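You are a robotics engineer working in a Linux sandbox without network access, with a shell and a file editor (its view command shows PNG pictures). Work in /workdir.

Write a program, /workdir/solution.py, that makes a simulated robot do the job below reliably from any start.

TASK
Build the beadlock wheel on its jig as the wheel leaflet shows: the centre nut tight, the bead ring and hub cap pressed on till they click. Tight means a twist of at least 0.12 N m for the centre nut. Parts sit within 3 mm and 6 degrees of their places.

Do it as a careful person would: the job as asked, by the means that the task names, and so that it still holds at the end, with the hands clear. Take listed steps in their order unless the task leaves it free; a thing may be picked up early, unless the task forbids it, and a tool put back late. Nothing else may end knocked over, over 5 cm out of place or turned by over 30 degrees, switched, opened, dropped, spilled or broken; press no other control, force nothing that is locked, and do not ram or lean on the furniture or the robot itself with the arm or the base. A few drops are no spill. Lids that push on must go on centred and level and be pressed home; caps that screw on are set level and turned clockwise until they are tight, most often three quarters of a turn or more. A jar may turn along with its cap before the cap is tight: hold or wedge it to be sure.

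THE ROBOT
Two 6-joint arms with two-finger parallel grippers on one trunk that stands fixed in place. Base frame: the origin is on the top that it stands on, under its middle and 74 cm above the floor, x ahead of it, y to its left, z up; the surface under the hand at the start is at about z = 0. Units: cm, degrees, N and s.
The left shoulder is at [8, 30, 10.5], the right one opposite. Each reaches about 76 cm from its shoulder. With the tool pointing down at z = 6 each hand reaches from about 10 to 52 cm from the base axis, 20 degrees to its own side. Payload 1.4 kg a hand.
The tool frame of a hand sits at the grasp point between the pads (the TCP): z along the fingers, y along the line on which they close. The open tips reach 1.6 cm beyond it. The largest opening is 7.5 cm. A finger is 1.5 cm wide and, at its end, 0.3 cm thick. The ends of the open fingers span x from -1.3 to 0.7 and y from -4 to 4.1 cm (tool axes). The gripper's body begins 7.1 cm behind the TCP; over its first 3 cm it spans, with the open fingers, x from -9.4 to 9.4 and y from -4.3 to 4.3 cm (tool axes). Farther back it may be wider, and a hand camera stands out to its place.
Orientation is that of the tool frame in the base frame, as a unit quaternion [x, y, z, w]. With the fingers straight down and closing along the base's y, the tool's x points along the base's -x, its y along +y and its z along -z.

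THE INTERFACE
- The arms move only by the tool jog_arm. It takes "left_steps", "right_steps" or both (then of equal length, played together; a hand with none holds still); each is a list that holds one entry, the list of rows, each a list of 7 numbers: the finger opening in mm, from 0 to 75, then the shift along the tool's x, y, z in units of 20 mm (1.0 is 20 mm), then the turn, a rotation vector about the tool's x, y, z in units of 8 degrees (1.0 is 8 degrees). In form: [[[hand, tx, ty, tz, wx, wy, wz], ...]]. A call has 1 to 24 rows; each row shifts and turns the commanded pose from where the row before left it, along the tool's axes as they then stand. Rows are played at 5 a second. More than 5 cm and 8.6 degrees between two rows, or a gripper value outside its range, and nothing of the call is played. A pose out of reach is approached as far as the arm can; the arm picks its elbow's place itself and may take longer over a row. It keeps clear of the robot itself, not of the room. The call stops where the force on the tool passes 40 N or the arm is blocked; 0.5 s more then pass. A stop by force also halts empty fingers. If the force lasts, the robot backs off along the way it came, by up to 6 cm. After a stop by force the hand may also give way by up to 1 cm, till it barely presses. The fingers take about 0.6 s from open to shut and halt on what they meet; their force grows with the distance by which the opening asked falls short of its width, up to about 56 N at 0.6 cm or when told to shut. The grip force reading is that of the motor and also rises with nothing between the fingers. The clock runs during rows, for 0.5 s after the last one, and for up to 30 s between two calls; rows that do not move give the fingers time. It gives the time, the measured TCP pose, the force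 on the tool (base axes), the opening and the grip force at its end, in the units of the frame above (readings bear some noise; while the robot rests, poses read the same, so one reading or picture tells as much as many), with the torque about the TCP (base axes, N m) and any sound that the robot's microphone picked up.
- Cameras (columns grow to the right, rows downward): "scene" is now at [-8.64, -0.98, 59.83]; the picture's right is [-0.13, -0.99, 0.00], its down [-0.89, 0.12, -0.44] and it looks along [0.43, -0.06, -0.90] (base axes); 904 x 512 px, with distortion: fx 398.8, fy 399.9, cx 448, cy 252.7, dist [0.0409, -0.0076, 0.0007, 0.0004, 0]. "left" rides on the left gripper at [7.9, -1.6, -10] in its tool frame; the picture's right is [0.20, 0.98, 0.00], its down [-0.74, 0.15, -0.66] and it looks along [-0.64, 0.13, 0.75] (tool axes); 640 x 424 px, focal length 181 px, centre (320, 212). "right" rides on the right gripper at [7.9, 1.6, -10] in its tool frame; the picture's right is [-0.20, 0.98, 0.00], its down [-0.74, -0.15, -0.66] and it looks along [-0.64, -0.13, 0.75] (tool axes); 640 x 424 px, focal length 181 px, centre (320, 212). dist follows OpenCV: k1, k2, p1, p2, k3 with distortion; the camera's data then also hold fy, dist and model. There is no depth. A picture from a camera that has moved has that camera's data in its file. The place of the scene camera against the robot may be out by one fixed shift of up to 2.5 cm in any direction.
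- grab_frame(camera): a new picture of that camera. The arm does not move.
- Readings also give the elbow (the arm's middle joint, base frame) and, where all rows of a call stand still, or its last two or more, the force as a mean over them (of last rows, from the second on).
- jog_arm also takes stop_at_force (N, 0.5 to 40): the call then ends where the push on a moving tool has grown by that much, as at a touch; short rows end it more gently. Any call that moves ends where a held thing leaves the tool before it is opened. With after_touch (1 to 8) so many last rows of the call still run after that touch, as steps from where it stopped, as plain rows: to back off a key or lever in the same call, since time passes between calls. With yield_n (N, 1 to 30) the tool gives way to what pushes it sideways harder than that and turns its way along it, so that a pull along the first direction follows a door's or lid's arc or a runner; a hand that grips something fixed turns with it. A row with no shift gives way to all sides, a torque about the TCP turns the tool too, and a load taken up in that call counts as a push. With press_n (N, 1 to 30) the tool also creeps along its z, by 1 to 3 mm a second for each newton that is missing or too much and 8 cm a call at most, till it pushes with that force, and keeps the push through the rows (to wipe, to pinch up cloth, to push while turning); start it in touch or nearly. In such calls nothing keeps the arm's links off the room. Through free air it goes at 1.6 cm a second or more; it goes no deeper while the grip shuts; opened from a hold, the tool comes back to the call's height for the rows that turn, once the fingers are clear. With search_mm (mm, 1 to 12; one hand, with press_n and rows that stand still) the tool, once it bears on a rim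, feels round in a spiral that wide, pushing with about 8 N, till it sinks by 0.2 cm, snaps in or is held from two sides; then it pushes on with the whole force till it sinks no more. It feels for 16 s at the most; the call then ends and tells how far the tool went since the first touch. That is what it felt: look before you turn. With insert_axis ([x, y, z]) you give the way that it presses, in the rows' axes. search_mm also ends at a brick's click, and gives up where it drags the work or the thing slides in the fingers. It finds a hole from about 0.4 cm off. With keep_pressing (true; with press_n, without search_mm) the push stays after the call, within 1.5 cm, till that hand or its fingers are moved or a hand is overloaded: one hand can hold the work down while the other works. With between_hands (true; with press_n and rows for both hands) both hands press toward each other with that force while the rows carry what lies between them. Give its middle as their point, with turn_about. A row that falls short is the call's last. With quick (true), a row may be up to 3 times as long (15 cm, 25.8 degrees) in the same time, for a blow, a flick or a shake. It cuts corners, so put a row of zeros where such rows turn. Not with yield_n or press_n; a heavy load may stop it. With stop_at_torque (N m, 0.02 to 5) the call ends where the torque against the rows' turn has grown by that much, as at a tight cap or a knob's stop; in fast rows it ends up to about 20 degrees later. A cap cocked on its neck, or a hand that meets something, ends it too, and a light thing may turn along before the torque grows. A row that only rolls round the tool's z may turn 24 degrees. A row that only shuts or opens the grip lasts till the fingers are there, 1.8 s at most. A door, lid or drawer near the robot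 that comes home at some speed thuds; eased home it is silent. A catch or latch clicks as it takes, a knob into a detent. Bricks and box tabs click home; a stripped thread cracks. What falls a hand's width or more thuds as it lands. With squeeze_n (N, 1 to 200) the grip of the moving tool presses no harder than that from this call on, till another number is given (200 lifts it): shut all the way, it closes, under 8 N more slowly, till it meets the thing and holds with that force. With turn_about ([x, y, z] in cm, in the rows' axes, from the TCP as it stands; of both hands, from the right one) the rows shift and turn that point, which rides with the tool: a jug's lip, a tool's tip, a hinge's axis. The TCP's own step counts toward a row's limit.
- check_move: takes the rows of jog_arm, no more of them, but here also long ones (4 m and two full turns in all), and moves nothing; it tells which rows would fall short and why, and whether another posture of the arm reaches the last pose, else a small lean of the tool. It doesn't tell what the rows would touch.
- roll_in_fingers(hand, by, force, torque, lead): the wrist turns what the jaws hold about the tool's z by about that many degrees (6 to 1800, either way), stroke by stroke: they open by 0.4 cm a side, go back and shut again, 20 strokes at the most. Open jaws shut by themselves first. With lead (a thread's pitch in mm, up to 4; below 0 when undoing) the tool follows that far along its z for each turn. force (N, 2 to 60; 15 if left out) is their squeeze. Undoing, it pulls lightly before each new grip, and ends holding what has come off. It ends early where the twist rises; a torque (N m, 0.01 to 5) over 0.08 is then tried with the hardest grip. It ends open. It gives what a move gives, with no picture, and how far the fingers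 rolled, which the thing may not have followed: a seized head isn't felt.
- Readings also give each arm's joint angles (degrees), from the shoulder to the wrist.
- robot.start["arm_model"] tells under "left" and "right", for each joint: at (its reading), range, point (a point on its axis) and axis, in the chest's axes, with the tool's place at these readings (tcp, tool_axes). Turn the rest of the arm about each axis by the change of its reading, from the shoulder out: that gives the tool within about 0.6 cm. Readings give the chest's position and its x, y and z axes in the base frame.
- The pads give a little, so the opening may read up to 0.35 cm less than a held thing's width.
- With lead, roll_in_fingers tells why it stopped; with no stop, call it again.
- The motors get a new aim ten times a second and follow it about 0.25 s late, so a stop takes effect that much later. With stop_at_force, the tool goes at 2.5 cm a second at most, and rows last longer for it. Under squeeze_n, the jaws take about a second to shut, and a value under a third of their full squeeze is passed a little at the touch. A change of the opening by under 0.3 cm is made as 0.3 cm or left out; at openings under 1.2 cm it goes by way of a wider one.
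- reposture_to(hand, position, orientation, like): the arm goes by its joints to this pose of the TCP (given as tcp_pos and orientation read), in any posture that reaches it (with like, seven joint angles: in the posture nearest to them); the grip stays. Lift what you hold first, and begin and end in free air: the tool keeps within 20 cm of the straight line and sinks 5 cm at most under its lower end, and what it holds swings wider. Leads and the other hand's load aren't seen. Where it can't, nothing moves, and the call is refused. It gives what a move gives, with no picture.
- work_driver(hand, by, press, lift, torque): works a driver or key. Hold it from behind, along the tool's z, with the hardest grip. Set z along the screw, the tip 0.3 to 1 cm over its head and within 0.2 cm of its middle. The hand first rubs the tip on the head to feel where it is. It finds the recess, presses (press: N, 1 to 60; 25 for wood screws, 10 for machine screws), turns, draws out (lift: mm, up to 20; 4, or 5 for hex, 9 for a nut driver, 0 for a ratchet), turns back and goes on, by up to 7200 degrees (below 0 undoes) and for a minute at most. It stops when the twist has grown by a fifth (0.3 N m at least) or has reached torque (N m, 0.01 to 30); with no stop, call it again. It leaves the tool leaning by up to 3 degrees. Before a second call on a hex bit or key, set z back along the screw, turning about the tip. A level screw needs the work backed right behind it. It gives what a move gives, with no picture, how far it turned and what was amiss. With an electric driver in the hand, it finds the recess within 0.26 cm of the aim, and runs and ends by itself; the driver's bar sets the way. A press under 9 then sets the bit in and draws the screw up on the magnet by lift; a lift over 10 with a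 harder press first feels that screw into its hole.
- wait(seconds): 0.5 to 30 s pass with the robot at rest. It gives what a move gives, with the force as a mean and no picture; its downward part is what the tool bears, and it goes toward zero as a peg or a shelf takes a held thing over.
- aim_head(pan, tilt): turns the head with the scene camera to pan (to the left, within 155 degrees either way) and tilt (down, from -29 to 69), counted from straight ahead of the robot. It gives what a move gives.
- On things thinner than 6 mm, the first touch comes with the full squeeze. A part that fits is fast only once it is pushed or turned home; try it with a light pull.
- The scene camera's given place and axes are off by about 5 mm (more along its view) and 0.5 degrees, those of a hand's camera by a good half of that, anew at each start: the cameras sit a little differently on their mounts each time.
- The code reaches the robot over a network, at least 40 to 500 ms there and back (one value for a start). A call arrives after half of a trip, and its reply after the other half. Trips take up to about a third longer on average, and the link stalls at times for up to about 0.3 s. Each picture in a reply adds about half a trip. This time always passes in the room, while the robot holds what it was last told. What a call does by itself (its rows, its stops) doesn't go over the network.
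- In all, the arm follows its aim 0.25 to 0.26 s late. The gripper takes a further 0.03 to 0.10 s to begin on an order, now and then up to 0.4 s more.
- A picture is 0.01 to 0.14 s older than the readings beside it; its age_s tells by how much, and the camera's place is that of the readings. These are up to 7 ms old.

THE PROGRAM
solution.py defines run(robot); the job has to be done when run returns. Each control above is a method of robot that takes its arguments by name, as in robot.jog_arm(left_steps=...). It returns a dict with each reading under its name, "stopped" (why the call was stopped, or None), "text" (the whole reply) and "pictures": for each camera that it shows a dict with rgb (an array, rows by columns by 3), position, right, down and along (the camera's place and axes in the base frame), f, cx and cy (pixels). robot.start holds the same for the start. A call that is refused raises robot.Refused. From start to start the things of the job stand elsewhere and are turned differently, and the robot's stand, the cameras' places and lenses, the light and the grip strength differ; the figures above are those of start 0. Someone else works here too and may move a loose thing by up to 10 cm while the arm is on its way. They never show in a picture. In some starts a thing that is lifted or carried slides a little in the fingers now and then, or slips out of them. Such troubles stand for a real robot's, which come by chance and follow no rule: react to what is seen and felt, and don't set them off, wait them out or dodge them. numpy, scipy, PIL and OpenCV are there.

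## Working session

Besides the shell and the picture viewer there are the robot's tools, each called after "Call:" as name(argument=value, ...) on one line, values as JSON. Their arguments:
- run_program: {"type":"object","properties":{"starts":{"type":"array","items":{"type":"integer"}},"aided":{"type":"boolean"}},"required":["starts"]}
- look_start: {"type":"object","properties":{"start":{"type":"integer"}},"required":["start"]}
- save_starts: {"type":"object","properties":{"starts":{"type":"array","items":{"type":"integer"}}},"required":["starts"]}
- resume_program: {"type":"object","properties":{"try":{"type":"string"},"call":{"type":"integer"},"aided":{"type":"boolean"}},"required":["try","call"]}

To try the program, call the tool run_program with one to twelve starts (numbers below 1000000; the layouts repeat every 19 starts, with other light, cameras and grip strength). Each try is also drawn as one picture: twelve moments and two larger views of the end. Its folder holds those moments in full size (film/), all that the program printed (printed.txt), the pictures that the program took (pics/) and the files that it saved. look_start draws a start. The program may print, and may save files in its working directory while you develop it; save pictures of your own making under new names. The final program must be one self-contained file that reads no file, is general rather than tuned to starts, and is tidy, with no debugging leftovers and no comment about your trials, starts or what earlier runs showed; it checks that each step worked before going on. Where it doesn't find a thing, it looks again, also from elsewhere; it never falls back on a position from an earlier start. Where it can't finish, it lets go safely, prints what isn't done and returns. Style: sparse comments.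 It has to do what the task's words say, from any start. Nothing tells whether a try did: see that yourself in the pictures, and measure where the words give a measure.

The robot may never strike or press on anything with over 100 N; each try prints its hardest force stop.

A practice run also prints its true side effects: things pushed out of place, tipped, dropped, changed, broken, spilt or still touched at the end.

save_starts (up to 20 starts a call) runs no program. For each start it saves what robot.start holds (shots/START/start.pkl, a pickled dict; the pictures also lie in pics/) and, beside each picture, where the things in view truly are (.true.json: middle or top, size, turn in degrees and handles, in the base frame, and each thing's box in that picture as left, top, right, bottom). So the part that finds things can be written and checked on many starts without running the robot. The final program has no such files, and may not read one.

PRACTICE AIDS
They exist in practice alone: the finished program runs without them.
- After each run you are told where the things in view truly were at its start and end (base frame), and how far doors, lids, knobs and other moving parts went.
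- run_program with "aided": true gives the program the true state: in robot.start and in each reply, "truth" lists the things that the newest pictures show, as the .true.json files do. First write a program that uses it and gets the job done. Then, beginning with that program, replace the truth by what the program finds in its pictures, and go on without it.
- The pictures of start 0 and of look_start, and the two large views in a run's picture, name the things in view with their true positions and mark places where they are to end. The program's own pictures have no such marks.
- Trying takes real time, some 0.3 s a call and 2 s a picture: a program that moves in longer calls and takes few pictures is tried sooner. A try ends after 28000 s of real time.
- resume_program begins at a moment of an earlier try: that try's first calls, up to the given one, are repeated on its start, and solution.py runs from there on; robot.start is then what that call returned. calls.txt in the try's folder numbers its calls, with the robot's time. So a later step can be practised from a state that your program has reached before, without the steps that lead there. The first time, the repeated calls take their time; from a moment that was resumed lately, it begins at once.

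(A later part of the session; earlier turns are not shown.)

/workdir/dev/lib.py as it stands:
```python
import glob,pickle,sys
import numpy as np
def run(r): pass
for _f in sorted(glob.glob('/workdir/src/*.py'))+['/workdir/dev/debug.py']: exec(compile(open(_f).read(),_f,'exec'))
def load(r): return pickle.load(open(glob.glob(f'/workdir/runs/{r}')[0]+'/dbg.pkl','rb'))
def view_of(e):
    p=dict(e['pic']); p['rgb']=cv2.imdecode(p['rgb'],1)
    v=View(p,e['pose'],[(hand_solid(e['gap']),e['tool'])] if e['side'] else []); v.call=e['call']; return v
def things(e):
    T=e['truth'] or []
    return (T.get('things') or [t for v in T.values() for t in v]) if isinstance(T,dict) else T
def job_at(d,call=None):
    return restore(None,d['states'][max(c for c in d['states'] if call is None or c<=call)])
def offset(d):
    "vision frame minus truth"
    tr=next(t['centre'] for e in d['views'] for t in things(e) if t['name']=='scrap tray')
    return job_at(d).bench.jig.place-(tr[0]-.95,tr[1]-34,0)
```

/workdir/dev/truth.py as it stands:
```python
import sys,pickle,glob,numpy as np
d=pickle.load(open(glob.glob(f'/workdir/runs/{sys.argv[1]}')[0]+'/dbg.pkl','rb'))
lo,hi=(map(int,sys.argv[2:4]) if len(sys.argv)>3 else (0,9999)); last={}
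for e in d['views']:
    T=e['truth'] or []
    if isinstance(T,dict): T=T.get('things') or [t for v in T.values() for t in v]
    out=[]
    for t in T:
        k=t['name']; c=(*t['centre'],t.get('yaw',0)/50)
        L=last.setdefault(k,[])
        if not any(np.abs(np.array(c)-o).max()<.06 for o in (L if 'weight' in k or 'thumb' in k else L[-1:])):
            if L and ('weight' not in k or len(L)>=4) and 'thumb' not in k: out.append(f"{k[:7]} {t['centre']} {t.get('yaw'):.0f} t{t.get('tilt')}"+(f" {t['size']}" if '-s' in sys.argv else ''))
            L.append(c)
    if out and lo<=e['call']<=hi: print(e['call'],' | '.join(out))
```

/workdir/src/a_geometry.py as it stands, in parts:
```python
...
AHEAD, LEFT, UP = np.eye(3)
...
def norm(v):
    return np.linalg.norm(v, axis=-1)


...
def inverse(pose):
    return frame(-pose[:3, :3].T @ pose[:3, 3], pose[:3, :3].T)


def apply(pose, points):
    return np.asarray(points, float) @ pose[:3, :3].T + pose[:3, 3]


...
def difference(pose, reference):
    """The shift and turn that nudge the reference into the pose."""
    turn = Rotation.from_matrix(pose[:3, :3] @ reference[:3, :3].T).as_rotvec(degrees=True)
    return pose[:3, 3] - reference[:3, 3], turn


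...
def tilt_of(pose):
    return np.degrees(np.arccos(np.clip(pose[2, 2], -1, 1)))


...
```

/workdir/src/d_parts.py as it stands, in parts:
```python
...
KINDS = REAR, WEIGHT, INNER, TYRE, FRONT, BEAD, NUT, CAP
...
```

Call:
run_program(starts=[4,5,6,9,10,11,12,13,16,18], aided=true)

```text
start 4: the simulator could not run this start; take another

start 5: the program ran to its end; ended at 989 s after 444 calls; force stops 0; side effects: none; picture: runs/029_start5/film.png
truly, at the start (base frame, cm): rear rim half middle [10.7, -1.3, 3.3], turned -31.0 degrees; brass weight middle [24.0, -17.7, 1.1], turned 97.0 degrees; brass weight middle [17.3, -4.7, 1.1], turned -91.0 degrees; brass weight middle [13.7, 8.1, 1.1], turned -61.0 degrees; brass weight middle [35.1, -21.3, 1.1], turned 2.0 degrees; inner ring middle [2.4, 10.2, 1.3], turned 131.0 degrees; crawler tyre middle [37.3, 21.2, 2.0], turned -104.0 degrees; front rim half middle [40.4, 7.7, 1.0], turned 140.0 degrees; bead ring middle [16.1, -12.6, 0.5], turned 40.0 degrees; centre nut middle [35.1, -7.7, 0.5], turned 102.0 degrees; hub cap middle [38.1, 1.0, 0.6], turned 91.0 degrees; thumb nut middle [37.2, 36.9, 0.6], turned -90.0 degrees; thumb nut middle [37.2, 41.9, 0.6], turned -90.0 degrees; scrap tray middle [25.2, 37.9, 1.1], turned -90.0 degrees; gearbox cover middle [36.7, 52.4, 1.7], turned -90.0 degrees; gearbox leaflet middle [58.1, 53.4, 13.3], turned -90.0 degrees
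truly, at the end (base frame, cm): rear rim half middle [24.2, 3.9, 5.5], turned 0.0 degrees; brass weight middle [25.2, 4.9, 4.0], turned 151.0 degrees; brass weight middle [23.1, 2.8, 4.0], turned -3.0 degrees; inner ring middle [24.2, 3.9, 3.8], turned 144.0 degrees; crawler tyre middle [24.3, 3.9, 4.5], turned -152.0 degrees; front rim half middle [24.2, 3.9, 6.1], turned -151.0 degrees; bead ring middle [24.2, 3.9, 6.9], turned 21.0 degrees; centre nut middle [24.2, 3.9, 7.6], turned 32.0 degrees; hub cap middle [24.2, 3.9, 8.8], turned 89.0 degrees; scrap tray middle [25.2, 37.9, 1.1], turned -90.0 degrees; thumb nut middle [37.2, 36.9, 0.6], turned -90.0 degrees; thumb nut middle [37.2, 41.9, 0.6], turned -90.0 degrees; gearbox cover middle [36.7, 52.4, 1.7], turned -90.0 degrees; gearbox leaflet middle [58.1, 53.4, 13.3], turned -90.0 degrees
Trouble: the bead ring would not go into its place.
The wheel is built.
calls 444 pics 80 cpu 106

start 6: the simulator could not run this start; take another

start 9: the program ran to its end; ended at 1014 s after 395 calls; force stops 0; side effects: none; picture: runs/029_start9/film.png
truly, at the start (base frame, cm): rear rim half middle [26.0, -10.9, 3.3], turned 85.0 degrees; brass weight middle [17.5, -2.9, 1.1], turned -66.0 degrees; brass weight middle [23.4, -23.3, 1.1], turned -5.0 degrees; brass weight middle [44.3, 3.2, 1.1], turned -98.0 degrees; brass weight middle [27.0, -24.3, 1.1], turned 167.0 degrees; inner ring middle [14.8, 3.2, 1.3], turned 135.0 degrees; crawler tyre middle [43.7, 23.2, 2.0], turned 51.0 degrees; front rim half middle [44.9, -20.3, 1.0], turned -36.0 degrees; bead ring middle [17.2, 16.8, 0.5], turned -4.0 degrees; centre nut middle [39.3, -12.3, 0.5], turned 58.0 degrees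; hub cap middle [47.8, -8.9, 0.6], turned 109.0 degrees; thumb nut middle [42.2, 36.9, 0.6], turned -90.0 degrees; thumb nut middle [42.2, 41.9, 0.6], turned -90.0 degrees; scrap tray middle [30.2, 37.9, 1.1], turned -90.0 degrees; gearbox cover middle [41.7, 52.4, 1.7], turned -90.0 degrees; gearbox leaflet middle [63.1, 53.4, 13.3], turned -90.0 degrees
truly, at the end (base frame, cm): rear rim half middle [29.2, 3.9, 5.5], turned 90.0 degrees; brass weight middle [28.1, 2.9, 4.0], turned -61.0 degrees; brass weight middle [30.2, 5.0, 4.0], turned 76.0 degrees; inner ring middle [29.2, 3.9, 3.8], turned 136.0 degrees; crawler tyre middle [29.2, 3.9, 4.5], turned 52.0 degrees; front rim half middle [29.2, 3.9, 6.1], turned 18.0 degrees; bead ring middle [29.2, 3.9, 7.0], turned -48.0 degrees; centre nut middle [29.2, 3.9, 7.6], turned 82.0 degrees; hub cap middle [29.2, 3.9, 8.8], turned 139.0 degrees; scrap tray middle [30.2, 37.9, 1.1], turned -90.0 degrees; thumb nut middle [42.2, 36.9, 0.6], turned -90.0 degrees; gearbox cover middle [41.7, 52.4, 1.7], turned -90.0 degrees
The wheel is built.
calls 395 pics 73 cpu 100

start 10: the program ran to its end; ended at 910 s after 409 calls; force stops 0; side effects: none; picture: runs/029_start10/film.png
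truly, at the start (base frame, cm): rear rim half middle [17.2, 0.9, 3.3], turned -71.0 degrees; brass weight middle [14.3, -25.6, 1.1], turned -47.0 degrees; brass weight middle [46.6, -3.8, 1.1], turned -40.0 degrees; brass weight middle [24.2, -8.9, 1.1], turned 65.0 degrees; brass weight middle [33.1, -30.6, 1.1], turned -144.0 degrees; inner ring middle [27.5, 13.1, 1.3], turned 59.0 degrees; crawler tyre middle [41.8, 16.7, 2.0], turned 134.0 degrees; front rim half middle [16.8, 14.5, 1.0], turned 151.0 degrees; bead ring middle [32.1, -13.8, 0.5], turned -132.0 degrees; centre nut middle [37.8, 0.5, 0.5], turned 42.0 degrees; hub cap middle [41.5, -14.5, 0.6], turned -2.0 degrees; thumb nut middle [42.2, 31.9, 0.6], turned -90.0 degrees; thumb nut middle [42.2, 36.9, 0.6], turned -90.0 degrees; scrap tray middle [30.2, 32.9, 1.1], turned -90.0 degrees; gearbox cover middle [41.7, 47.4, 1.7], turned -90.0 degrees; gearbox leaflet middle [63.1, 48.4, 13.3], turned -90.0 degrees
truly, at the end (base frame, cm): rear rim half middle [29.2, -1.1, 5.5], turned -88.0 degrees; brass weight middle [30.3, -2.1, 4.0], turned -100.0 degrees; brass weight middle [28.1, -2.2, 4.0], turned -26.0 degrees; brass weight middle [30.2, 0.0, 4.0], turned 65.0 degrees; brass weight middle [19.4, 6.9, 0.6], turned 128.0 degrees; inner ring middle [27.5, 13.1, 1.3], turned 59.0 degrees; crawler tyre middle [41.8, 16.7, 2.0], turned 134.0 degrees; front rim half middle [16.8, 14.5, 1.0], turned 151.0 degrees; bead ring middle [32.1, -13.8, 0.5], turned -132.0 degrees; centre nut middle [37.8, 0.5, 0.5], turned 42.0 degrees; hub cap middle [41.5, -14.5, 0.6], turned -2.0 degrees; scrap tray middle [30.2, 32.9, 1.1], turned -90.0 degrees; thumb nut middle [42.2, 31.9, 0.6], turned -90.0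 degrees; thumb nut middle [42.2, 36.9, 0.6], turned -90.0 degrees; gearbox cover middle [41.7, 47.4, 1.7], turned -90.0 degrees; output gear middle [37.2, 65.4, 0.9], turned -90.0 degrees
Trouble: the brass weight slid in the fingers.
Trouble: the brass weight slid in the fingers.
Trouble: the brass weight slid in the fingers.
Trouble: the brass weight slid in the fingers.
Trouble: the brass weight does not seem to be in its place.
Trouble: the brass weight was not found.
Trouble: the brass weight was not found.
Not done: fit the brass weight, fit the inner ring, fit the tyre, fit the front rim half, fit the bead ring, press the bead ring home, fit the centre nut, tighten the centre nut, fit the hub cap, press the hub cap home.
calls 409 pics 107 cpu 179

start 11: the program ran to its end; ended at 1039 s after 431 calls; force stops 0; side effects: none; picture: runs/029_start11/film.png
truly, at the start (base frame, cm): rear rim half middle [2.9, -11.2, 3.3], turned -38.0 degrees; brass weight middle [15.5, 5.9, 1.1], turned 169.0 degrees; brass weight middle [39.7, -6.4, 1.1], turned -10.0 degrees; brass weight middle [33.5, -8.2, 1.1], turned 178.0 degrees; brass weight middle [28.0, -37.1, 1.1], turned -58.0 degrees; inner ring middle [24.1, 10.1, 1.3], turned -120.0 degrees; crawler tyre middle [37.2, 4.4, 2.0], turned -156.0 degrees; front rim half middle [33.2, -14.4, 1.0], turned -98.0 degrees; bead ring middle [23.6, -0.8, 0.5], turned -49.0 degrees; centre nut middle [24.7, -22.6, 0.5], turned -111.0 degrees; hub cap middle [43.8, -13.6, 0.6], turned 124.0 degrees; thumb nut middle [37.2, 26.9, 0.6], turned -90.0 degrees; gearbox cover middle [36.7, 37.4, 1.7], turned -90.0 degrees; thumb nut middle [37.2, 21.9, 0.6], turned -90.0 degrees; scrap tray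 middle [25.2, 22.9, 1.1], turned -90.0 degrees; gearbox leaflet middle [58.1, 38.4, 13.3], turned -90.0 degrees
truly, at the end (base frame, cm): rear rim half middle [24.2, -11.1, 5.5], turned 1.0 degrees; brass weight middle [23.1, -10.1, 4.0], turned -166.0 degrees; brass weight middle [23.1, -12.2, 4.0], turned 8.0 degrees; brass weight middle [25.2, -10.1, 4.0], turned 177.0 degrees; brass weight middle [25.3, -12.2, 4.0], turned -144.0 degrees; inner ring middle [24.2, -11.1, 3.8], turned -25.0 degrees; crawler tyre middle [24.2, -11.1, 4.5], turned -110.0 degrees; front rim half middle [24.2, -11.1, 6.1], turned -92.0 degrees; bead ring middle [24.2, -11.1, 7.0], turned -79.0 degrees; centre nut middle [24.2, -11.1, 7.6], turned -53.0 degrees; hub cap middle [24.2, -11.1, 8.8], turned 83.0 degrees; scrap tray middle [25.2, 22.9, 1.1], turned -90.0 degrees; gearbox cover middle [36.7, 37.4, 1.7], turned -90.0 degrees; thumb nut middle [37.2, 26.9, 0.6], turned -90.0 degrees; thumb nut middle [37.2, 21.9, 0.6], turned -90.0 degrees; gearbox leaflet middle [58.1, 38.4, 13.3], turned -90.0 degrees
Trouble: the inner ring slid in the fingers.
Trouble: the hub cap slid in the fingers.
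The wheel is built.
calls 431 pics 79 cpu 106

start 12: the simulator could not run this start; take another

start 13: the program ran to its end; ended at 427 s after 236 calls; force stops 0; side effects: none; picture: runs/029_start13/film.png
truly, at the start (base frame, cm): rear rim half middle [14.9, 5.5, 3.3], turned -49.0 degrees; brass weight middle [41.7, 4.6, 1.1], turned -75.0 degrees; brass weight middle [7.5, 14.8, 1.1], turned 23.0 degrees; brass weight middle [10.1, -16.8, 1.1], turned -116.0 degrees; brass weight middle [32.5, -3.4, 1.1], turned -134.0 degrees; inner ring middle [23.0, 15.4, 1.3], turned 107.0 degrees; crawler tyre middle [35.1, 14.6, 2.0], turned 166.0 degrees; front rim half middle [13.4, -4.7, 1.0], turned -153.0 degrees; bead ring middle [33.6, -14.6, 0.5], turned 30.0 degrees; centre nut middle [25.2, 8.3, 0.5], turned 95.0 degrees; hub cap middle [18.0, -21.8, 0.6], turned -46.0 degrees; thumb nut middle [37.2, 31.9, 0.6], turned -90.0 degrees; thumb nut middle [37.2, 36.9, 0.6], turned -90.0 degrees; scrap tray middle [25.2, 32.9, 1.1], turned -90.0 degrees; gearbox cover middle [36.7, 47.4, 1.7], turned -90.0 degrees; gearbox leaflet middle [58.1, 48.4, 13.3], turned -90.0 degrees
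truly, at the end (base frame, cm): rear rim half middle [24.2, -1.1, 5.5], turned -90.0 degrees; brass weight middle [25.2, -2.1, 4.0], turned -41.0 degrees; brass weight middle [9.2, 5.7, 1.1], turned 27.0 degrees; brass weight middle [23.0, 0.0, 4.0], turned -89.0 degrees; brass weight middle [25.2, 0.0, 4.0], turned -135.0 degrees; inner ring middle [23.0, 15.4, 1.3], turned 107.0 degrees; crawler tyre middle [35.1, 14.6, 2.0], turned 166.0 degrees; front rim half middle [13.4, -4.7, 1.0], turned -153.0 degrees; bead ring middle [33.6, -14.6, 0.5], turned 30.0 degrees; centre nut middle [25.2, 8.3, 0.5], turned 95.0 degrees; hub cap middle [18.0, -21.8, 0.6], turned -46.0 degrees; scrap tray middle [25.2, 32.9, 1.1], turned -90.0 degrees; thumb nut middle [37.2, 31.9, 0.6], turned -90.0 degrees; thumb nut middle [37.2, 36.9, 0.6], turned -90.0 degrees; gearbox cover middle [36.7, 47.4, 1.7], turned -90.0 degrees; gearbox leaflet middle [58.1, 48.4, 13.3], turned -90.0 degrees
Trouble: the brass weight slid in the fingers.
Trouble: the brass weight slid in the fingers.
Trouble: the brass weight is not where it was.
Not done: fit the brass weight, fit the inner ring, fit the tyre, fit the front rim half, fit the bead ring, press the bead ring home, fit the centre nut, tighten the centre nut, fit the hub cap, press the hub cap home.
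~^^
  File "solution.py", line 1778, in build
    step()
    ~~~~^^
  File "solution.py", line 1738, in fit
    part = self.bench.find(kind)
  File "solution.py", line 1328, in find
    part.pose, part.lost = self.search(kind, part.pose), False
                           ~~~~~~~~~~~^^^^^^^^^^^^^^^^^
  File "solution.py", line 1310, in search
    found = locate(views, kind, [pose for pose in guesses if self.could_rest(Part(kind, pose))])
  File "solution.py", line 826, in locate
    pose, _ = fit(views, kind.shape, pose, [0.6, 0.6, 0.6, 12, 12, 12], widest=5 if kind.small else 12)
              ~~~^^^^^^^^^^^^^^^^^^^^^^^^^^^^^^^^^^^^^^^^^^^^^^^^^^^^^^^^^^^^^^^^^^^^^^^^^^^^^^^^^^^^^^
  File "solution.py", line 337, in fit
    stiffness, pull = map(sum, zip(*(view.misfit(shape, pose, reach) for view in views)))
    ^^^^^^^^^^^^^^^
ValueError: not enough values to unpack (expected 2, got 0)

calls 236 pics 48 cpu 94

start 16: the simulator could not run this start; take another

start 18: the program ran to its end; ended at 701 s after 309 calls; force stops 0; side effects: none; picture: runs/029_start18/film.png
truly, at the start (base frame, cm): rear rim half middle [44.2, -5.6, 3.3], turned 178.0 degrees; brass weight middle [26.3, -5.4, 1.1], turned -78.0 degrees; brass weight middle [24.5, -21.8, 1.1], turned -61.0 degrees; brass weight middle [33.1, -11.0, 1.1], turned 66.0 degrees; brass weight middle [31.9, -14.7, 1.1], turned -130.0 degrees; inner ring middle [29.0, 22.7, 1.3], turned -88.0 degrees; crawler tyre middle [40.6, 9.2, 2.0], turned 135.0 degrees; front rim half middle [20.6, 14.1, 1.0], turned 36.0 degrees; bead ring middle [15.0, -9.4, 0.5], turned 2.0 degrees; centre nut middle [9.0, -1.8, 0.5], turned -74.0 degrees; hub cap middle [36.5, -19.9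, 0.6], turned -103.0 degrees; thumb nut middle [42.2, 36.9, 0.6], turned -90.0 degrees; scrap tray middle [30.2, 37.9, 1.1], turned -90.0 degrees; thumb nut middle [42.2, 41.9, 0.6], turned -90.0 degrees; gearbox cover middle [41.7, 52.4, 1.7], turned -90.0 degrees; gearbox leaflet middle [63.1, 53.4, 13.3], turned -90.0 degrees
truly, at the end (base frame, cm): rear rim half middle [29.2, 3.9, 5.5], turned -179.0 degrees; crawler tyre middle [29.3, 3.9, 4.5], turned 118.0 degrees; front rim half middle [29.2, 3.9, 6.1], turned -30.0 degrees; bead ring middle [29.2, 3.9, 7.0], turned 45.0 degrees; centre nut middle [5.6, 2.3, 0.5], turned -84.0 degrees; hub cap middle [36.5, -19.9, 0.6], turned -103.0 degrees; scrap tray middle [30.2, 37.9, 1.1], turned -90.0 degrees; thumb nut middle [42.2, 36.9, 0.6], turned -90.0 degrees; gearbox cover middle [41.7, 52.4, 1.7], turned -90.0 degrees
Trouble: the brass weight slid in the fingers.
Trouble: the brass weight slid in the fingers.
Trouble: the brass weight slid in the fingers.
Trouble: the centre nut is not between the fingers.
Not done: fit the centre nut, tighten the centre nut, fit the hub cap, press the hub cap home.
~^^
  File "solution.py", line 1778, in build
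    step()
    ~~~~^^
  File "solution.py", line 1738, in fit
    part = self.bench.find(kind)
  File "solution.py", line 1328, in find
    part.pose, part.lost = self.search(kind, part.pose), False
                           ~~~~~~~~~~~^^^^^^^^^^^^^^^^^
  File "solution.py", line 1310, in search
    found = locate(views, kind, [pose for pose in guesses if self.could_rest(Part(kind, pose))])
  File "solution.py", line 826, in locate
    pose, _ = fit(views, kind.shape, pose, [0.6, 0.6, 0.6, 12, 12, 12], widest=5 if kind.small else 12)
              ~~~^^^^^^^^^^^^^^^^^^^^^^^^^^^^^^^^^^^^^^^^^^^^^^^^^^^^^^^^^^^^^^^^^^^^^^^^^^^^^^^^^^^^^^
  File "solution.py", line 337, in fit
    stiffness, pull = map(sum, zip(*(view.misfit(shape, pose, reach) for view in views)))
    ^^^^^^^^^^^^^^^
ValueError: not enough values to unpack (expected 2, got 0)

calls 309 pics 74 cpu 102
```

```bash
cd /workdir; ls runs | grep 029; cat > dev/slides.py <<'E'
from lib import *
NM={'tyre':'crawler tyre'}
def held_cases(pattern):
    for r in sorted(glob.glob(f'/workdir/runs/{pattern}/dbg.pkl')):
        r=r.split('/')[-2]; d=load(r); off=offset(d)
        for e in d['views']:
            if 'held' not in e: continue
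            k=KINDS[e['held']]; ex=e['tool']@e['grip']; c=apply(ex,UP*k.shape.height/2)
            ts=[t for t in things(e) if t['name']==NM.get(k.name,k.name)]
            if not ts: continue
            t=min(ts,key=lambda t:norm(t['centre']+off-c))
            yield r,e,k,np.array(t['centre'])+off,t['size'][2]/2,t
if __name__=='__main__':
    S={}
    for r,e,k,c,mid,t in held_cases(sys.argv[1]):
        T=e['tool']; ex=T@e['grip']; L=lambda p:apply(inverse(T),p)*10
        if not e['lifted']: c0=L(c); t0=t['tilt']
        seen=L(apply(e['got'],UP*mid))-L(apply(ex,UP*mid)); true=L(c)-L(apply(ex,UP*mid))
        S.setdefault((k.name,e['lifted']),[]).append([*true,*seen,e['score']*100])
        if e['lifted'] and (norm(L(c)-c0)>2.2 or norm(difference(e['got'],ex)[0])>.3 and e['score']>.1): print(r,e['call'],k.name[:6],'slid',(L(c)-c0).round(1),'true',true.round(1),'seen',seen.round(1),'tilt',t0,t['tilt'],round(tilt_of(ex)),round(tilt_of(e['got'])),round(e['score'],2))
    for k,v in sorted(S.items()): print(k[0][:6],k[1]*1,len(v),np.median(v,0).round(1),(1.48*np.median(np.abs(v-np.median(v,0)),0)).round(1))
E
cd dev; python3 slides.py '029_*'
```

```text
029_start10
029_start11
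029_start12
029_start13
029_start16
029_start18
029_start4
029_start5
029_start6
029_start9
029_start10 87 brass  slid [-2.9 -0.6 -0.7] true [ 0.6 -0.1 -0.7] seen [ 0.  -0.1 -0. ] tilt 0 4 4 4 0.35
029_start10 89 brass  slid [-1.6 -0.5 -0.8] true [ 1.9  0.2 -0.8] seen [-2.7 -0.   4.9] tilt 0 0 0 0 0.19
029_start10 122 brass  slid [ 1.2 -1.2 -0.1] true [ 1.4 -0.1 -0.1] seen [-2.4 -0.2  3.8] tilt 0 0 0 1 0.41
029_start10 171 brass  slid [-1.4  1.7  1.5] true [ 1.   0.3 -0.3] seen [-0.8  0.1  0.8] tilt 1 1 0 1 0.44
029_start10 192 brass  slid [-4.7 -1.1 -3.2] true [-0.   0.7 -0.3] seen [-0.5 -0.  -0.4] tilt 0 1 0 3 0.32
029_start10 194 brass  slid [-4.2 -1.3 -3. ] true [0.9 0.5 0.3] seen [1.2 0.  1.6] tilt 0 3 0 1 0.58
029_start10 213 brass  slid [-4.6  0.   0.1] true [0.3 0.2 0.1] seen [-2.7 -0.4  3.3] tilt 0 1 0 1 0.32
029_start10 243 brass  slid [ 0.2 -1.3  0.3] true [1.4 0.2 0.3] seen [-4.  -0.4  5.3] tilt 0 1 0 2 0.35
029_start10 277 brass  slid [-1.  -0.2 -0.9] true [ 0.5  0.4 -0.9] seen [-3.2 -0.4  3.9] tilt 0 0 0 0 0.36
029_start11 87 brass  slid [-0.3  2.9 -0. ] true [ 2.   0.7 -1. ] seen [ 0.2 -0.1  0.6] tilt 0 1 0 1 0.35
029_start11 89 brass  slid [-0.1  3.7  0.7] true [ 2.   1.6 -0.9] seen [ 0.1 -0.2 -0.3] tilt 0 1 0 0 0.27
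029_start11 124 brass  slid [-3.1 -4.5  0.1] true [ 1.1 -0.4  0. ] seen [-0.1 -0.   0.2] tilt 0 1 0 0 0.32
029_start11 126 brass  slid [-4.1 -5.2 -0.7] true [ 0.2 -1.1 -1. ] seen [ 1.   0.1 -1.2] tilt 0 1 0 1 0.15
029_start11 143 brass  slid [-1.1 -3.2 -0.6] true [ 1.4  0.1 -0.9] seen [-0.2 -0.1  0.6] tilt 0 0 1 0 0.45
029_start11 145 brass  slid [-1.3 -3.5 -1. ] true [ 1.4 -0.  -1.9] seen [ 0.   0.2 -0.3] tilt 0 0 1 0 0.43
029_start11 166 inner  slid [ 4.1 -2.8 15.1] true [ 2.8 -0.7 15.3] seen [ 4.  -0.6 11.4] tilt 0 1 0 1 0.27
029_start11 213 inner  slid [-5.3  0.9  0.3] true [ 0.9 -0.1 -1.5] seen [-0.1  0.3 -0. ] tilt 0 2 0 0 0.36
029_start11 235 tyre slid [3.1 1.8 0.2] true [-0.8  0.2  0.3] seen [-0.1  0.   0.1] tilt 0 1 1 0 0.36
029_start11 253 front  slid [-1.8  1.5 -0.6] true [ 0.5  0.2 -0.2] seen [-0.2 -0.1 -0.3] tilt 0 2 0 2 0.27
029_start11 300 centre slid [-2.3  1.1 -0.3] true [ 0.7 -0.3 -0.2] seen [ 0.5  0.1 -0.1] tilt 0 0 0 2 0.22
029_start11 395 hub ca slid [-2.4 -0.1  0.5] true [ 1.7  0.2 -1. ] seen [ 6.1 -0.1  7.4] tilt 0 1 0 2 0.15
029_start11 410 hub ca slid [-3.7  0.4  0.5] true [ 1.1 -0.3  0. ] seen [ 0.  -0.1  0.1] tilt 0 1 0 2 0.19
029_start13 78 brass  slid [-2.4  0.5 -0.1] true [-0.  -0.7 -1.1] seen [-0.1 -0.   0.5] tilt 0 1 0 1 0.31
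029_start13 134 brass  slid [0.9 1.8 0.8] true [-0.  -0.3 -0.3] seen [-2.7  0.3  4.6] tilt 0 3 2 1 0.32
029_start13 152 brass  slid [-0.9  1.5 -0.5] true [ 0.7  0.5 -0.3] seen [-1.4  0.5  3.9] tilt 0 5 4 5 0.35
029_start18 59 rear r slid [ 3.3 -0.6  0.5] true [0.7 0.3 0.8] seen [-0.5  0.2  0.4] tilt 0 0 0 2 0.18
029_start18 74 brass  slid [0.9 2.7 0.7] true [ 0.7  0.1 -0.3] seen [-0.2  0.2  0.1] tilt 0 4 4 4 0.14
029_start18 76 brass  slid [1.  2.1 1.1] true [ 1.1 -0.6 -0.1] seen [ 0.  -0.1 -0.1] tilt 0 0 0 2 0.3
029_start18 94 brass  slid [ 2.3  1.6 -0.2] true [0.3 0.6 0.2] seen [ 0.3 -0.1 -0. ] tilt 0 0 0 0 0.01
029_start18 111 brass  slid [2.5 3.1 0.4] true [-0.3  0.8  0.8] seen [-3.  -0.2  3. ] tilt 0 0 0 1 0.38
029_start18 131 brass  slid [ 1.2  2.2 -0.2] true [-0.2  1.  -0.2] seen [-0.7  0.1 -0.2] tilt 1 2 2 2 0.33
029_start18 133 brass  slid [2.1 2.9 0.8] true [1.4 1.6 1. ] seen [ 0.7 -0.1  0.4] tilt 1 1 0 0 0.12
029_start18 154 brass  slid [ 3.5 -0.   0.4] true [-0.3 -0.1  0.4] seen [-2.7 -0.1  3.3] tilt 0 2 2 4 0.16
029_start18 174 brass  slid [1.6 2.2 0.2] true [ 0.2 -0.1  0.2] seen [-2.8  0.   3.8] tilt 0 2 2 4 0.19
029_start18 196 brass  slid [1.7 2.4 0.4] true [0.2 0.3 0.4] seen [ 0.5 -0.2 -0.4] tilt 0 1 0 3 0.29
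029_start18 200 brass  slid [ 2.6  1.8 -0. ] true [ 0.6 -0.1  0.4] seen [-0.3  0.2  0.2] tilt 0 4 0 1 0.3
029_start18 217 inner  slid [-4.6  1.2  0.6] true [ 0.2 -0.6  0.4] seen [ 0.5  0.1 -0.5] tilt 0 1 0 1 0.31
029_start18 235 tyre slid [-2.6 -2.9  0.2] true [-1.7 -0.7  0.4] seen [0.1 0.  0.1] tilt 0 1 0 0 0.34
029_start18 252 front  slid [-4.1  0.9  0.7] true [-0.7 -1.1  0.5] seen [ 0.3 -0.2 -0.2] tilt 0 2 0 0 0.21
029_start5 64 rear r slid [ 4.2  0.5 -0.1] true [-0.1 -0.  -0.4] seen [ 0.7 -0.  -0.4] tilt 0 1 0 2 0.33
029_start5 66 rear r slid [ 4.3  0.1 -0.2] true [-0.7 -0.3 -0. ] seen [-0.3  0.1 -0.4] tilt 0 3 0 1 0.35
029_start5 105 brass  slid [0.3 2.4 0.1] true [ 0.7 -0.9 -0.2] seen [-1.3  0.1  2.5] tilt 0 3 0 1 0.29
029_start5 122 brass  slid [10.4  0.7  0.2] true [1.6 1.  0.2] seen [-0.1 -0.1 -0.3] tilt 0 1 2 1 0.29
029_start5 124 brass  slid [10.2  0.4 -0.4] true [ 1.5  0.7 -0.2] seen [ 1.9 -0.1  4.4] tilt 0 1 0 0 0.03
029_start5 141 brass  slid [11.6  5.  -0.3] true [ 2.9 -0.7 -0.4] seen [0.9 0.1 0.9] tilt 1 1 0 1 0.15
029_start5 143 brass  slid [11.4  4.7  0.3] true [ 1.9 -1.1 -0.7] seen [-0.4  0.  -0. ] tilt 1 2 0 0 0.27
029_start5 166 inner  slid [-4.5  4.7 -0.2] true [-1.  -0.6  1.1] seen [ 0.3 -0.3 -1. ] tilt 0 1 0 1 0.4
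029_start5 185 tyre slid [-5.3 -4.9  0.2] true [-0.  -0.5  0.4] seen [ 0.9 -0.4  0.2] tilt 0 1 0 2 0.33
029_start5 206 front  slid [-6.1 -2.6 -0.3] true [0.1 0.1 0.2] seen [ 0.7 -0.2 -1.4] tilt 0 3 0 3 0.29
029_start5 228 bead r slid [6.5 6.3 0.1] true [ 0.7  1.1 -0.2] seen [ 0.7  0.  -0.8] tilt 0 1 0 1 0.35
029_start5 236 bead r slid [5.9 5.3 0.8] true [-0.6 -0.   1.3] seen [ 0.3  0.1 -0.4] tilt 0 2 0 0 0.34
029_start5 243 bead r slid [ 6.6  5.1 -0.1] true [-0.2 -0.3  0.9] seen [-0.4 -0.   0.4] tilt 0 3 0 0 0.33
029_start5 248 bead r slid [6.3 5.2 0.9] true [-0.1 -0.2  1.5] seen [ 0.3  0.  -0.2] tilt 0 3 0 0 0.35
029_start5 272 bead r slid [5.9 4.8 0.1] true [ 0.4 -0.  -0.2] seen [ 0.7 -0.  -0.9] tilt 0 2 0 1 0.38
029_start5 302 centre slid [ 6.1 -2.9  0.3] true [ 0.4 -1.3  0.3] seen [ 1.2 -0.  -0.2] tilt 0 0 0 2 0.33
029_start5 418 hub ca slid [ 2.2 -4.2  0.8] true [ 2.8  0.2 -2.7] seen [ 0.2  0.1 -0.3] tilt 0 1 0 1 0.41
029_start9 93 brass  slid [ 4.2 -1.  -0.7] true [ 1.4  0.4 -0.3] seen [-0.5 -0.1  0.7] tilt 0 1 0 0 0.58
029_start9 95 brass  slid [ 3.4 -1.3 -0.4] true [ 1.   0.3 -0.8] seen [0.2 0.1 0.1] tilt 0 2 0 0 0.16
029_start9 139 brass  slid [2.8 0.5 0.5] true [1.  0.9 0.5] seen [-0.1  0.   0. ] tilt 0 1 0 0 0.34
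029_start9 141 brass  slid [2.6 0.8 0.8] true [1.  1.1 0.7] seen [0. 0. 0.] tilt 0 2 0 0 0.0
029_start9 205 front  slid [ 2.4 -0.3  0.4] true [-0.1  0.5  1.1] seen [ 0.7  0.3 -0.7] tilt 0 2 0 1 0.21
029_start9 263 centre slid [ 2.   0.9 -0.1] true [0.6 0.6 0.3] seen [ 1.2  0.2 -1.6] tilt 0 1 0 0 0.41
029_start9 369 hub ca slid [ 3.3 -1.6  0.5] true [1.2 0.3 0.3] seen [-0.1  0.1  0.5] tilt 0 1 0 2 0.13
bead r 0 5 [-1.  -1.7 -0.5 -0.3  0.1 -0.3 30.1] [3.2 4.8 0.  0.5 0.3 0.1 3.3]
bead r 1 8 [ 0.1 -0.2  0.   0.7  0.  -0.9 36.3] [0.5 0.3 0.7 0.4 0.  0.9 2.9]
brass  0 32 [-0.1 -0.4 -0.  -0.5 -0.   0.  29.1] [ 2.7  1.8  0.   0.9  0.2  0.  10.5]
brass  1 57 [ 1.   0.2 -0.3 -0.1 -0.   0.2 30.2] [ 0.8  0.6  0.7  0.5  0.1  0.6 16.1]
centre 0 3 [-1.9 -0.2  0.  -0.8 -0.2 -0.1 37.9] [ 6.1  2.2  0.1  0.4  0.1  0.  10. ]
centre 1 3 [ 0.6 -0.3  0.3  1.2  0.1 -0.2 33.3] [ 0.2  1.4  0.1  0.   0.2  0.1 11.8]
front  0 4 [ 3.1 -0.3 -0.   0.3  0.1 -0.5 23.3] [3.2 2.  0.3 0.2 0.1 0.1 2.7]
front  1 4 [ 0.   0.1  0.3  0.5 -0.1 -0.5 24. ] [0.4 0.3 0.5 0.2 0.  0.4 4.1]
hub ca 0 4 [ 0.7  1.1 -1.  -1.2  0.1  0.  33.2] [ 4.8  1.9  1.2  1.   0.   0.  22.3]
hub ca 1 4 [ 1.4  0.2 -0.5  0.1 -0.   0.3 16.8] [0.4 0.1 1.  0.2 0.1 0.6 4.8]
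inner  0 5 [ 3.2 -1.1  0.  -0.5  0.2  0.1 31.4] [3.4 0.8 0.4 0.4 0.2 0.2 5.4]
inner  1 5 [ 0.4 -0.6  0.4  0.3  0.1 -0.5 32.9] [0.7 0.1 1.1 0.3 0.2 0.7 4.4]
rear r 0 6 [-0.8 -0.4  0.  -0.2 -0.   0.1 29.4] [2.5 0.9 0.2 0.3 0.2 0.5 9.9]
rear r 1 7 [-0.2  0.  -0.  -0.1 -0.1  0.2 32.9] [0.8 0.2 0.7 0.3 0.1 0.3 8.4]
tyre 0 4 [ 0.5  1.   0.   0.1  0.2 -0.2 37.2] [3.5 3.  0.  0.  0.1 0.  2.6]
tyre 1 4 [-0.6 -0.6  0.4  0.  -0.1  0.1 34.5] [0.6 0.5 0.1 0.1 0.2 0.1 1.6]
```

```bash
cd /workdir && cat > dev/n.sh <<'E'
#!/bin/bash
# n.sh RUN lo hi [exclude-regex]
awk -v lo=$2 -v hi=$3 '{c=substr($1,2)+0} /^\[/ && c>=lo && c<=hi' /workdir/runs/$1/notes.txt | grep -vE "${4:-settle|EXTRA}" | cut -c1-${5:-150}
E
chmod +x dev/n.sh; dev/n.sh 029_start10 278 330; echo; dev/n.sh 029_start18 280 309 'EXTRA'; echo; dev/n.sh 029_start5 226 285 'settle|EXTRA|wheel'; cd dev; python3 truth.py 029_start18 270 310; python3 truth.py 029_start10 280 340; ls ../runs/029_start4
```

```text
[279]   grip [1.2 0.2 0.7] [-0.2  0.8  0. ] 0.16 1.08
[279]   wheel [-0.23  0.92 -0.32] 3.21 0.35
[283]   work 0 1.46 -> [ 0.3 -0.1  4.4] [ 2.  -0.2  1.4] 1.08
[284]   work 0 0.44 -> [0.4 0.1 4. ] [0.4 0.8 6.5] 1.08
[288] seated brass weight [ 0.2  0.1 -0. ] [-0.1  0.1  0. ] 0.03 0.00
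[288] TROUBLE the brass weight does not seem to be in its place
[288] ===== again
[298]   located brass weight [28.   -2.22  5.06] 10.56 0.10 False True
[308]   located brass weight [29.73 -2.42  4.94] 77.40 0.11 False True
[316]   located brass weight [30.44 -1.97  4.85] 11.95 0.09 False True
[327]   located brass weight [37.42  0.92  0.85] 76.43 0.10 False False

[281] seated bead ring [-0.3 -0.   1.6] [-1.3 -2.1  0. ] 0.44 0.37
[281] ===== press the bead ring home
[283]   wheel [ 0.49 -0.13  0.81] -2.00 0.48
[284]   settle [-0.36  0.19  5.95] [-0.27 -0.16 -0.12]
[285]   settle [-0.48  0.55 -1.54] [0.08 0.05 0.08]
[287]   press 6 [-0.1  0.7  1.7] [ 0.  -0.4  7.1]
[288]   press 10 [-0.3  0.4  1.6] [-0.6  1.1 10.3]
[289]   press 14 [-0.1  0.1  1.3] [ 0.2  0.4 13.6]
[290]   press 18 [ 0.  -0.   0.9] [-0.8  1.3 17.2]
[291]   press 22 [-0.3  0.2 -0.2] [ 0.   1.6 21.5]
[293] ===== fit the centre nut
[294]   check every row is in reach
[295]   check every row is in reach
[295] plan centre nut left True 7.00 pitch 16.00 [80. 39. 81. 79. 88. 13.]
[297]   track centre nut [ 0.14 -0.01  0.  ] [0. 0. 0.] 0.43 0.43 17
[298]   check every row is in reach
[299]   check every row is in reach
[300]   check right hand would fall short: row 1, 2 (row 1: the arm would meet the other arm; short by 25.7 cm and 117.0 degrees; no clear posture rea
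[300] plan centre nut left True 7.49 pitch 16.00 [79. 39. 81. 79. 88. 13.]
[302]   settle [-0.06  0.16  0.8 ] [-0.23 -0.05  0.28]
[303] gripped 1.25 0.00 [-0.31  0.11  0.86]
[303] TROUBLE the centre nut is not between the fingers
[306] ===== again
[306] ===== end
[309] Traceback (most recent call last):

[228]   grip [ 0.5  0.1 -0.8] [-0.4 -1.6 -0. ] 0.35 5.68
[231]   work 0 0.81 -> [-0.1  0.7  2.1] [1.2 0.5 5.7] 5.68
[232]   work 0.17 0.21 -> [-1.1  0.8  2. ] [ 0.6 -0.5  1.3] 5.68
[233]   work 0.34 0.20 -> [-0.8  0.6  2.2] [-0.6 -0.5  2. ] 5.68
[234]   work 0.51 0.22 -> [-1.   0.3  2.2] [ 0.3 -0.6  2.5] 5.68
[236]   grip [ 0.3  0.2 -0.4] [-0.1  0.2 -0. ] 0.34 5.68
[238]   work 0 0.87 -> [-0.5 -0.3  2.7] [0.9 0.9 4.4] 5.68
[239]   work 0.17 0.27 -> [-1.1 -0.3  2.6] [-0.4 -1.5  1.9] 5.68
[240]   work 0.34 0.26 -> [-1.1 -0.2  2.5] [-0.6 -1.3  2.2] 5.68
[241]   work 0.51 0.25 -> [-1.6 -0.4  2.4] [ 0.1 -0.6  2.2] 5.68
[243]   grip [-0.4 -0.   0.4] [ 0.3 -0.   0. ] 0.33 5.68
[248]   grip [ 0.3  0.  -0.2] [0.1 0.6 0. ] 0.35 5.68
[250]   work 0 0.63 -> [0.  0.2 2.6] [-0.2  1.4  1.9] 5.68
[251]   work 0.17 0.26 -> [-0.1  0.1  2.4] [-0.1 -0.3  3. ] 5.68
[252]   work 0.34 0.24 -> [-0.3  0.2  2.4] [ 0.4 -0.8  0.8] 5.68
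[253]   work 0.51 0.24 -> [-0.6  0.2  2.4] [0.7 0.2 1.8] 5.68
[254] TROUBLE the bead ring would not go into its place
[257] put down [ 24.3  -16.57   0.  ] 1.95 0.00 [ 0.51 -1.    0.25] [ 0.2 -0.1  3.2]
[260] ===== again
[260] plan bead ring right True 1.05 pitch 0.00 [ 39.   5. 124.  48.  91.  -5.]
[262]   track bead ring [ 0.1  -0.06  0.  ] [0. 0. 0.] 0.44 0.44 16
[262] plan bead ring right True 0.54 pitch 0.00 [ 38.   6. 124.  48.  91.  -5.]
[268] gripped 5.68 22.40 [0.02 0.32 1.58]
[269]   grip [-0.5 -0.1 -0.2] [-0.3 -2.3  0. ] 0.29 5.68
[272]   grip [ 0.7  0.  -0.9] [-0.4 -0.8 -0. ] 0.38 5.68
[277]   work 0 0.81 -> [ 0.1 -0.2  1.2] [0.7 1.3 2.9] 5.68
[281] seated bead ring [-0.2  0.3  1. ] [-0.1 -1.1 -0. ] 0.53 0.47
[281] ===== press the bead ring home
273 bead ri [29.2, 3.9, 7.8] 45 t2
281 bead ri [29.2, 3.9, 7.1] 45 t0
297 bead ri [29.2, 3.9, 7.0] 45 t0
309 centre  [5.6, 2.3, 0.5] -84 t0
288 brass w [19.4, 6.9, 0.6] 128 t90
pics
printed.txt
solution.py
```

```bash
cd /workdir && tail -12 runs/029_start18/calls.txt | cut -c1-200; grep -h gripped runs/029*/notes.txt | awk '{printf "%s/%s ", $3,$4}'; echo; grep -h "seated" runs/029*/notes.txt | awk '{k=$3; a[k]=a[k]" "$(NF-1)} END{for(k in a) print k,a[k]}'; grep -h "seated bead\|twist" runs/029*/notes.txt | cut -c1-200; dev/n.sh 029_start13 165 240; cd dev; python3 truth.py 029_start13 160 240
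```

```text
298 680.1 s check_move
299 680.6 s check_move
300 681.3 s check_move
301 683.1 s jog_arm
302 685.3 s jog_arm
303 686.9 s jog_arm
304 688.5 s jog_arm
305 690.7 s jog_arm
306 692.2 s jog_arm
307 698.2 s jog_arm
308 700.0 s jog_arm
309 700.4 s grab_frame
4.72/23.50 1.08/24.80 1.08/24.20 1.09/21.40 1.08/24.20 1.08/24.90 1.08/22.40 1.08/22.00 1.08/25.50 4.73/22.80 1.09/25.00 1.09/17.00 1.09/24.70 1.06/28.10 5.29/22.70 5.29/21.40 3.47/20.90 1.88/23.40 5.66/22.90 1.99/22.90 1.40/22.70 1.40/22.70 4.72/23.40 1.06/26.40 1.08/22.60 1.08/15.20 1.06/26.70 1.08/24.50 4.72/20.80 1.09/22.80 1.09/25.50 1.09/25.10 1.09/17.40 1.09/25.50 1.09/24.20 1.05/25.40 5.26/19.70 3.39/25.70 1.87/20.70 5.66/21.00 1.25/0.00 4.72/24.40 1.08/29.10 1.08/15.70 1.12/25.60 1.08/27.20 5.32/22.80 3.44/22.70 1.84/22.10 5.68/23.00 5.68/22.40 2.08/22.90 1.40/23.20 4.74/20.80 1.08/26.10 1.08/25.30 1.08/23.30 1.08/24.40 5.28/20.20 3.36/26.10 1.80/19.70 5.70/25.50 2.07/25.60 1.38/21.00 
inner  0.36 0.39 0.41 0.39
front  0.19 0.21 0.26 0.14
centre  0.39 0.39 0.32
tyre  0.30 0.34 0.33 0.31
hub  0.41 0.49 0.14
bead  0.49 0.44 0.53 0.50
rear  0.28 0.41 0.28 0.22 0.41 0.34
brass  0.16 0.34 0.41 0.03 0.38 0.30 0.43 0.41 0.36 0.42 0.17 0.37 0.29 0.12 0.21 0.29 0.35 0.19 0.38 0.31 0.29 0.14 0.16
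[278] seated bead ring [-0.6 -0.9  3.1] [-0.7  0.4 -0. ] 0.49 0.46
[383]   twist [0.   0.   0.04 0.12 0.19 0.19 0.13 0.19 0.22 0.29] 0.01 1.93 45.90
[281] seated bead ring [-0.3 -0.   1.6] [-1.3 -2.1  0. ] 0.44 0.37
[281] seated bead ring [-0.2  0.3  1. ] [-0.1 -1.1 -0. ] 0.53 0.47
[400]   twist [0.   0.   0.09 0.1  0.07 0.12 0.05 0.08 0.11 0.08 0.13 0.1  0.11 0.13 0.17 0.19 0.2  0.18 0.23 0.28 0.26] 0.02 2.04 47.30
[237] seated bead ring [0.4 0.2 1.2] [ 0.2 -0.7 -0. ] 0.50 0.43
[355]   twist [0.   0.   0.07 0.09 0.11 0.1  0.19 0.16 0.19 0.19 0.26 0.29] 0.01 2.01 52.80
[167]   track brass weight [-0.09 -0.13  0.  ] [0. 0. 0.] 0.62 0.62 18
[167]   track brass weight [-0.06  0.1   0.  ] [0. 0. 0.] 0.29 0.29 16
[168]   check every row is in reach
[169]   check right hand would fall short: row 1, 2 (row 1: the arm would meet the other arm; short by 14.9 cm and 35.0 degrees; no clear posture reac
[170]   check right hand would fall short: row 1, 2 (row 1: the arm would meet the other arm; short by 14.8 cm and 29.0 degrees; no clear posture reac
[171]   check every row is in reach
[172]   check right hand would fall short: row 1, 2 (row 1: the arm would meet the other arm; short by 14.4 cm and 29.0 degrees; no clear posture reac
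[173]   check every row is in reach
[173] plan brass weight left True 3.26 pitch 16.00 [ 74.  -6. 131.  50.  72. -76.]
[177] gripped 1.06 26.70 [0.12 0.36 0.24]
[178]   grip [-0.6  0.1  0.2] [-0.1 -0.6  0. ] 0.26 1.06
[181]   grip [-1.3  0.   2.1] [ 0.   0.1 -0. ] 0.41 1.06
[183]   grip [ 0.5  0.5 -0.7] [-0.3  0.4  0.1] 0.35 1.06
[183]   wheel [-0.01 -0.61 -0.33] 0.12 0.40
[185]   work 0 1.46 -> [-0.3  0.5  7.4] [-0.4  0.8  2.7] 1.06
[186]   work 0.17 0.74 -> [ 1.  -0.1  0.9] [ 0.4 -1.8  0.8] 1.06
[187]   work 0 0.09 -> [ 0.9 -0.5 -1.6] [ 1.  -1.   2.9] 1.06
[191] seated brass weight [-0.7  0.6 -0.2] [-0.3 -0.3  0. ] 0.42 0.38
[191] ===== fit the brass weight
[191] plan brass weight right True 1.04 pitch 0.00 [46. 33. 83. 61. 88.  2.]
[195]   track bead ring [ 0.03 -0.01  0.  ] [0. 0. 0.] 0.50 0.50 19
[195]   track brass weight [ 0.05 -0.13  0.  ] [0. 0. 0.] 0.51 0.51 18
[195] plan brass weight right True 0.54 pitch 0.00 [45. 33. 83. 61. 88.  2.]
[198] gripped 1.08 24.50 [-0.45 -1.37  0.27]
[199]   grip [ 0.7 -0.4  0. ] [ 0.2 -0.8  0. ] 0.34 1.08
[201]   grip [-0.3 -0.1  0.4] [ 0.  -0.7  0. ] 0.42 1.08
[203]   grip [ 1.6 -0.  -1.8] [-0.  -0.6 -0. ] 0.09 1.08
[203]   wheel [ 0.35  0.53 -0.23] -0.23 0.41
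[204]   work 0 1.55 -> [ 0.1 -0.5  4.9] [0.  0.5 1.2] 1.08
[205]   work 0 0.49 -> [-0.1  0.  -0.4] [0.8 0.2 2.6] 1.08
[209] seated brass weight [-0.3 -0.3 -0. ] [-0.  -0.3  0. ] 0.17 0.13
[209] ===== fit the brass weight
[210]   check left hand would fall short: row 1, 2 (row 1: the arm would meet the other arm; short by 4.0 cm and 5.0 degrees; no clear posture reaches
[211]   check left hand would fall short: row 1, 2 (row 1: the arm would meet the other arm; short by 1.3 cm and 1.0 degrees; no clear posture reaches
[212]   check left hand would fall short: row 2 (row 2: the arm would meet the robot's body; short by 1.6 cm and 0.0 degrees; no clear posture reaches
[213]   check left hand would fall short: row 2 (row 2: the arm would meet the robot's body; short by 4.0 cm and 0.0 degrees; no clear posture reaches
[214]   check left hand would fall short: row 2 (row 2: the arm would meet the robot's body; short by 4.3 cm and 0.0 degrees; no clear posture reaches
[215]   check left hand would fall short: row 2 (row 2: the arm would meet the robot's body; short by 3.9 cm and 0.0 degrees; no clear posture reaches
[216]   check right hand would fall short: row 2 (row 2: the arm would meet the robot's body; short by 3.9 cm and 0.0 degrees; no clear posture reache
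[217]   check right hand would fall short: row 2 (row 2: the arm would meet the robot's body; short by 3.0 cm and 0.0 degrees; no clear posture reache
[218]   check right hand would fall short: row 2 (row 2: the arm would meet the robot's body; short by 2.5 cm and 0.0 degrees; no clear posture reache
[219]   check right hand would fall short: row 2 (row 2: the arm would meet the robot's body; short by 3.8 cm and 0.0 degrees; no clear posture reache
[220]   check right hand would fall short: row 2 (row 2: the arm would meet the robot's body; short by 4.3 cm and 0.0 degrees; no clear posture reache
[221]   check left hand would fall short: row 2 (row 2: the arm would meet the robot's body; short by 0.8 cm and 0.0 degrees; no clear posture reaches
[222]   check left hand would fall short: row 2 (row 2: the arm would meet the robot's body; short by 2.8 cm and 0.0 degrees; no clear posture reaches
[223]   check left hand would fall short: row 2 (row 2: the arm would meet the robot's body; short by 1.7 cm and 0.0 degrees; no clear posture reaches
[224]   check left hand would fall short: row 2 (row 2: the arm would meet the robot's body; short by 1.4 cm and 0.0 degrees; no clear posture reaches
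[225]   check left hand would fall short: row 2 (row 2: the arm would meet the robot's body; short by 3.2 cm and 0.0 degrees; no clear posture reaches
[226]   check left hand would fall short: row 2 (row 2: the arm would meet the robot's body; short by 2.7 cm and 0.0 degrees; no clear posture reaches
[227]   check right hand would fall short: row 2 (row 2: the arm would meet the robot's body; short by 3.8 cm and 0.0 degrees; no clear posture reache
[228]   check right hand would fall short: row 2 (row 2: the arm would meet the robot's body; short by 4.8 cm and 0.0 degrees; no clear posture reache
[229]   check right hand would fall short: row 2 (row 2: the arm would meet the robot's body; short by 2.9 cm and 0.0 degrees; no clear posture reache
[230]   check right hand would fall short: row 2 (row 2: the arm would meet the robot's body; short by 4.2 cm and 0.0 degrees; no clear posture reache
[231]   check left hand would fall short: row 1 (row 1: the arm would meet the other arm; short by 3.8 cm and 5.0 degrees; another posture of the arm 
[231] plan brass weight left True 3.02 pitch 8.00 [ 69. -11. 138.  57.  82.  42.]
[234]   track brass weight [-0.52  0.29  0.  ] [0. 0. 0.] -0.00 -0.00 17
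[234] TROUBLE the brass weight is not where it was
[234] ===== again
[234] ===== end
[236] Traceback (most recent call last):
167 brass w [12.2, 7.0, 1.1] 164 t0
178 brass w [12.1, 7.1, 1.1] 163 t1
181 brass w [23.1, 0.1, 10.4] -89 t1
183 brass w [22.9, 0.1, 5.8] -90 t1
191 brass w [23.0, 0.0, 4.0] -89 t0
199 brass w [32.7, -3.5, 1.1] -134 t1
201 brass w [25.3, -0.1, 10.3] -135 t1
203 brass w [25.2, -0.1, 5.6] -135 t2
209 brass w [25.2, 0.0, 4.0] -135 t0
234 brass w [9.2, 5.7, 1.1] 27 t0
```

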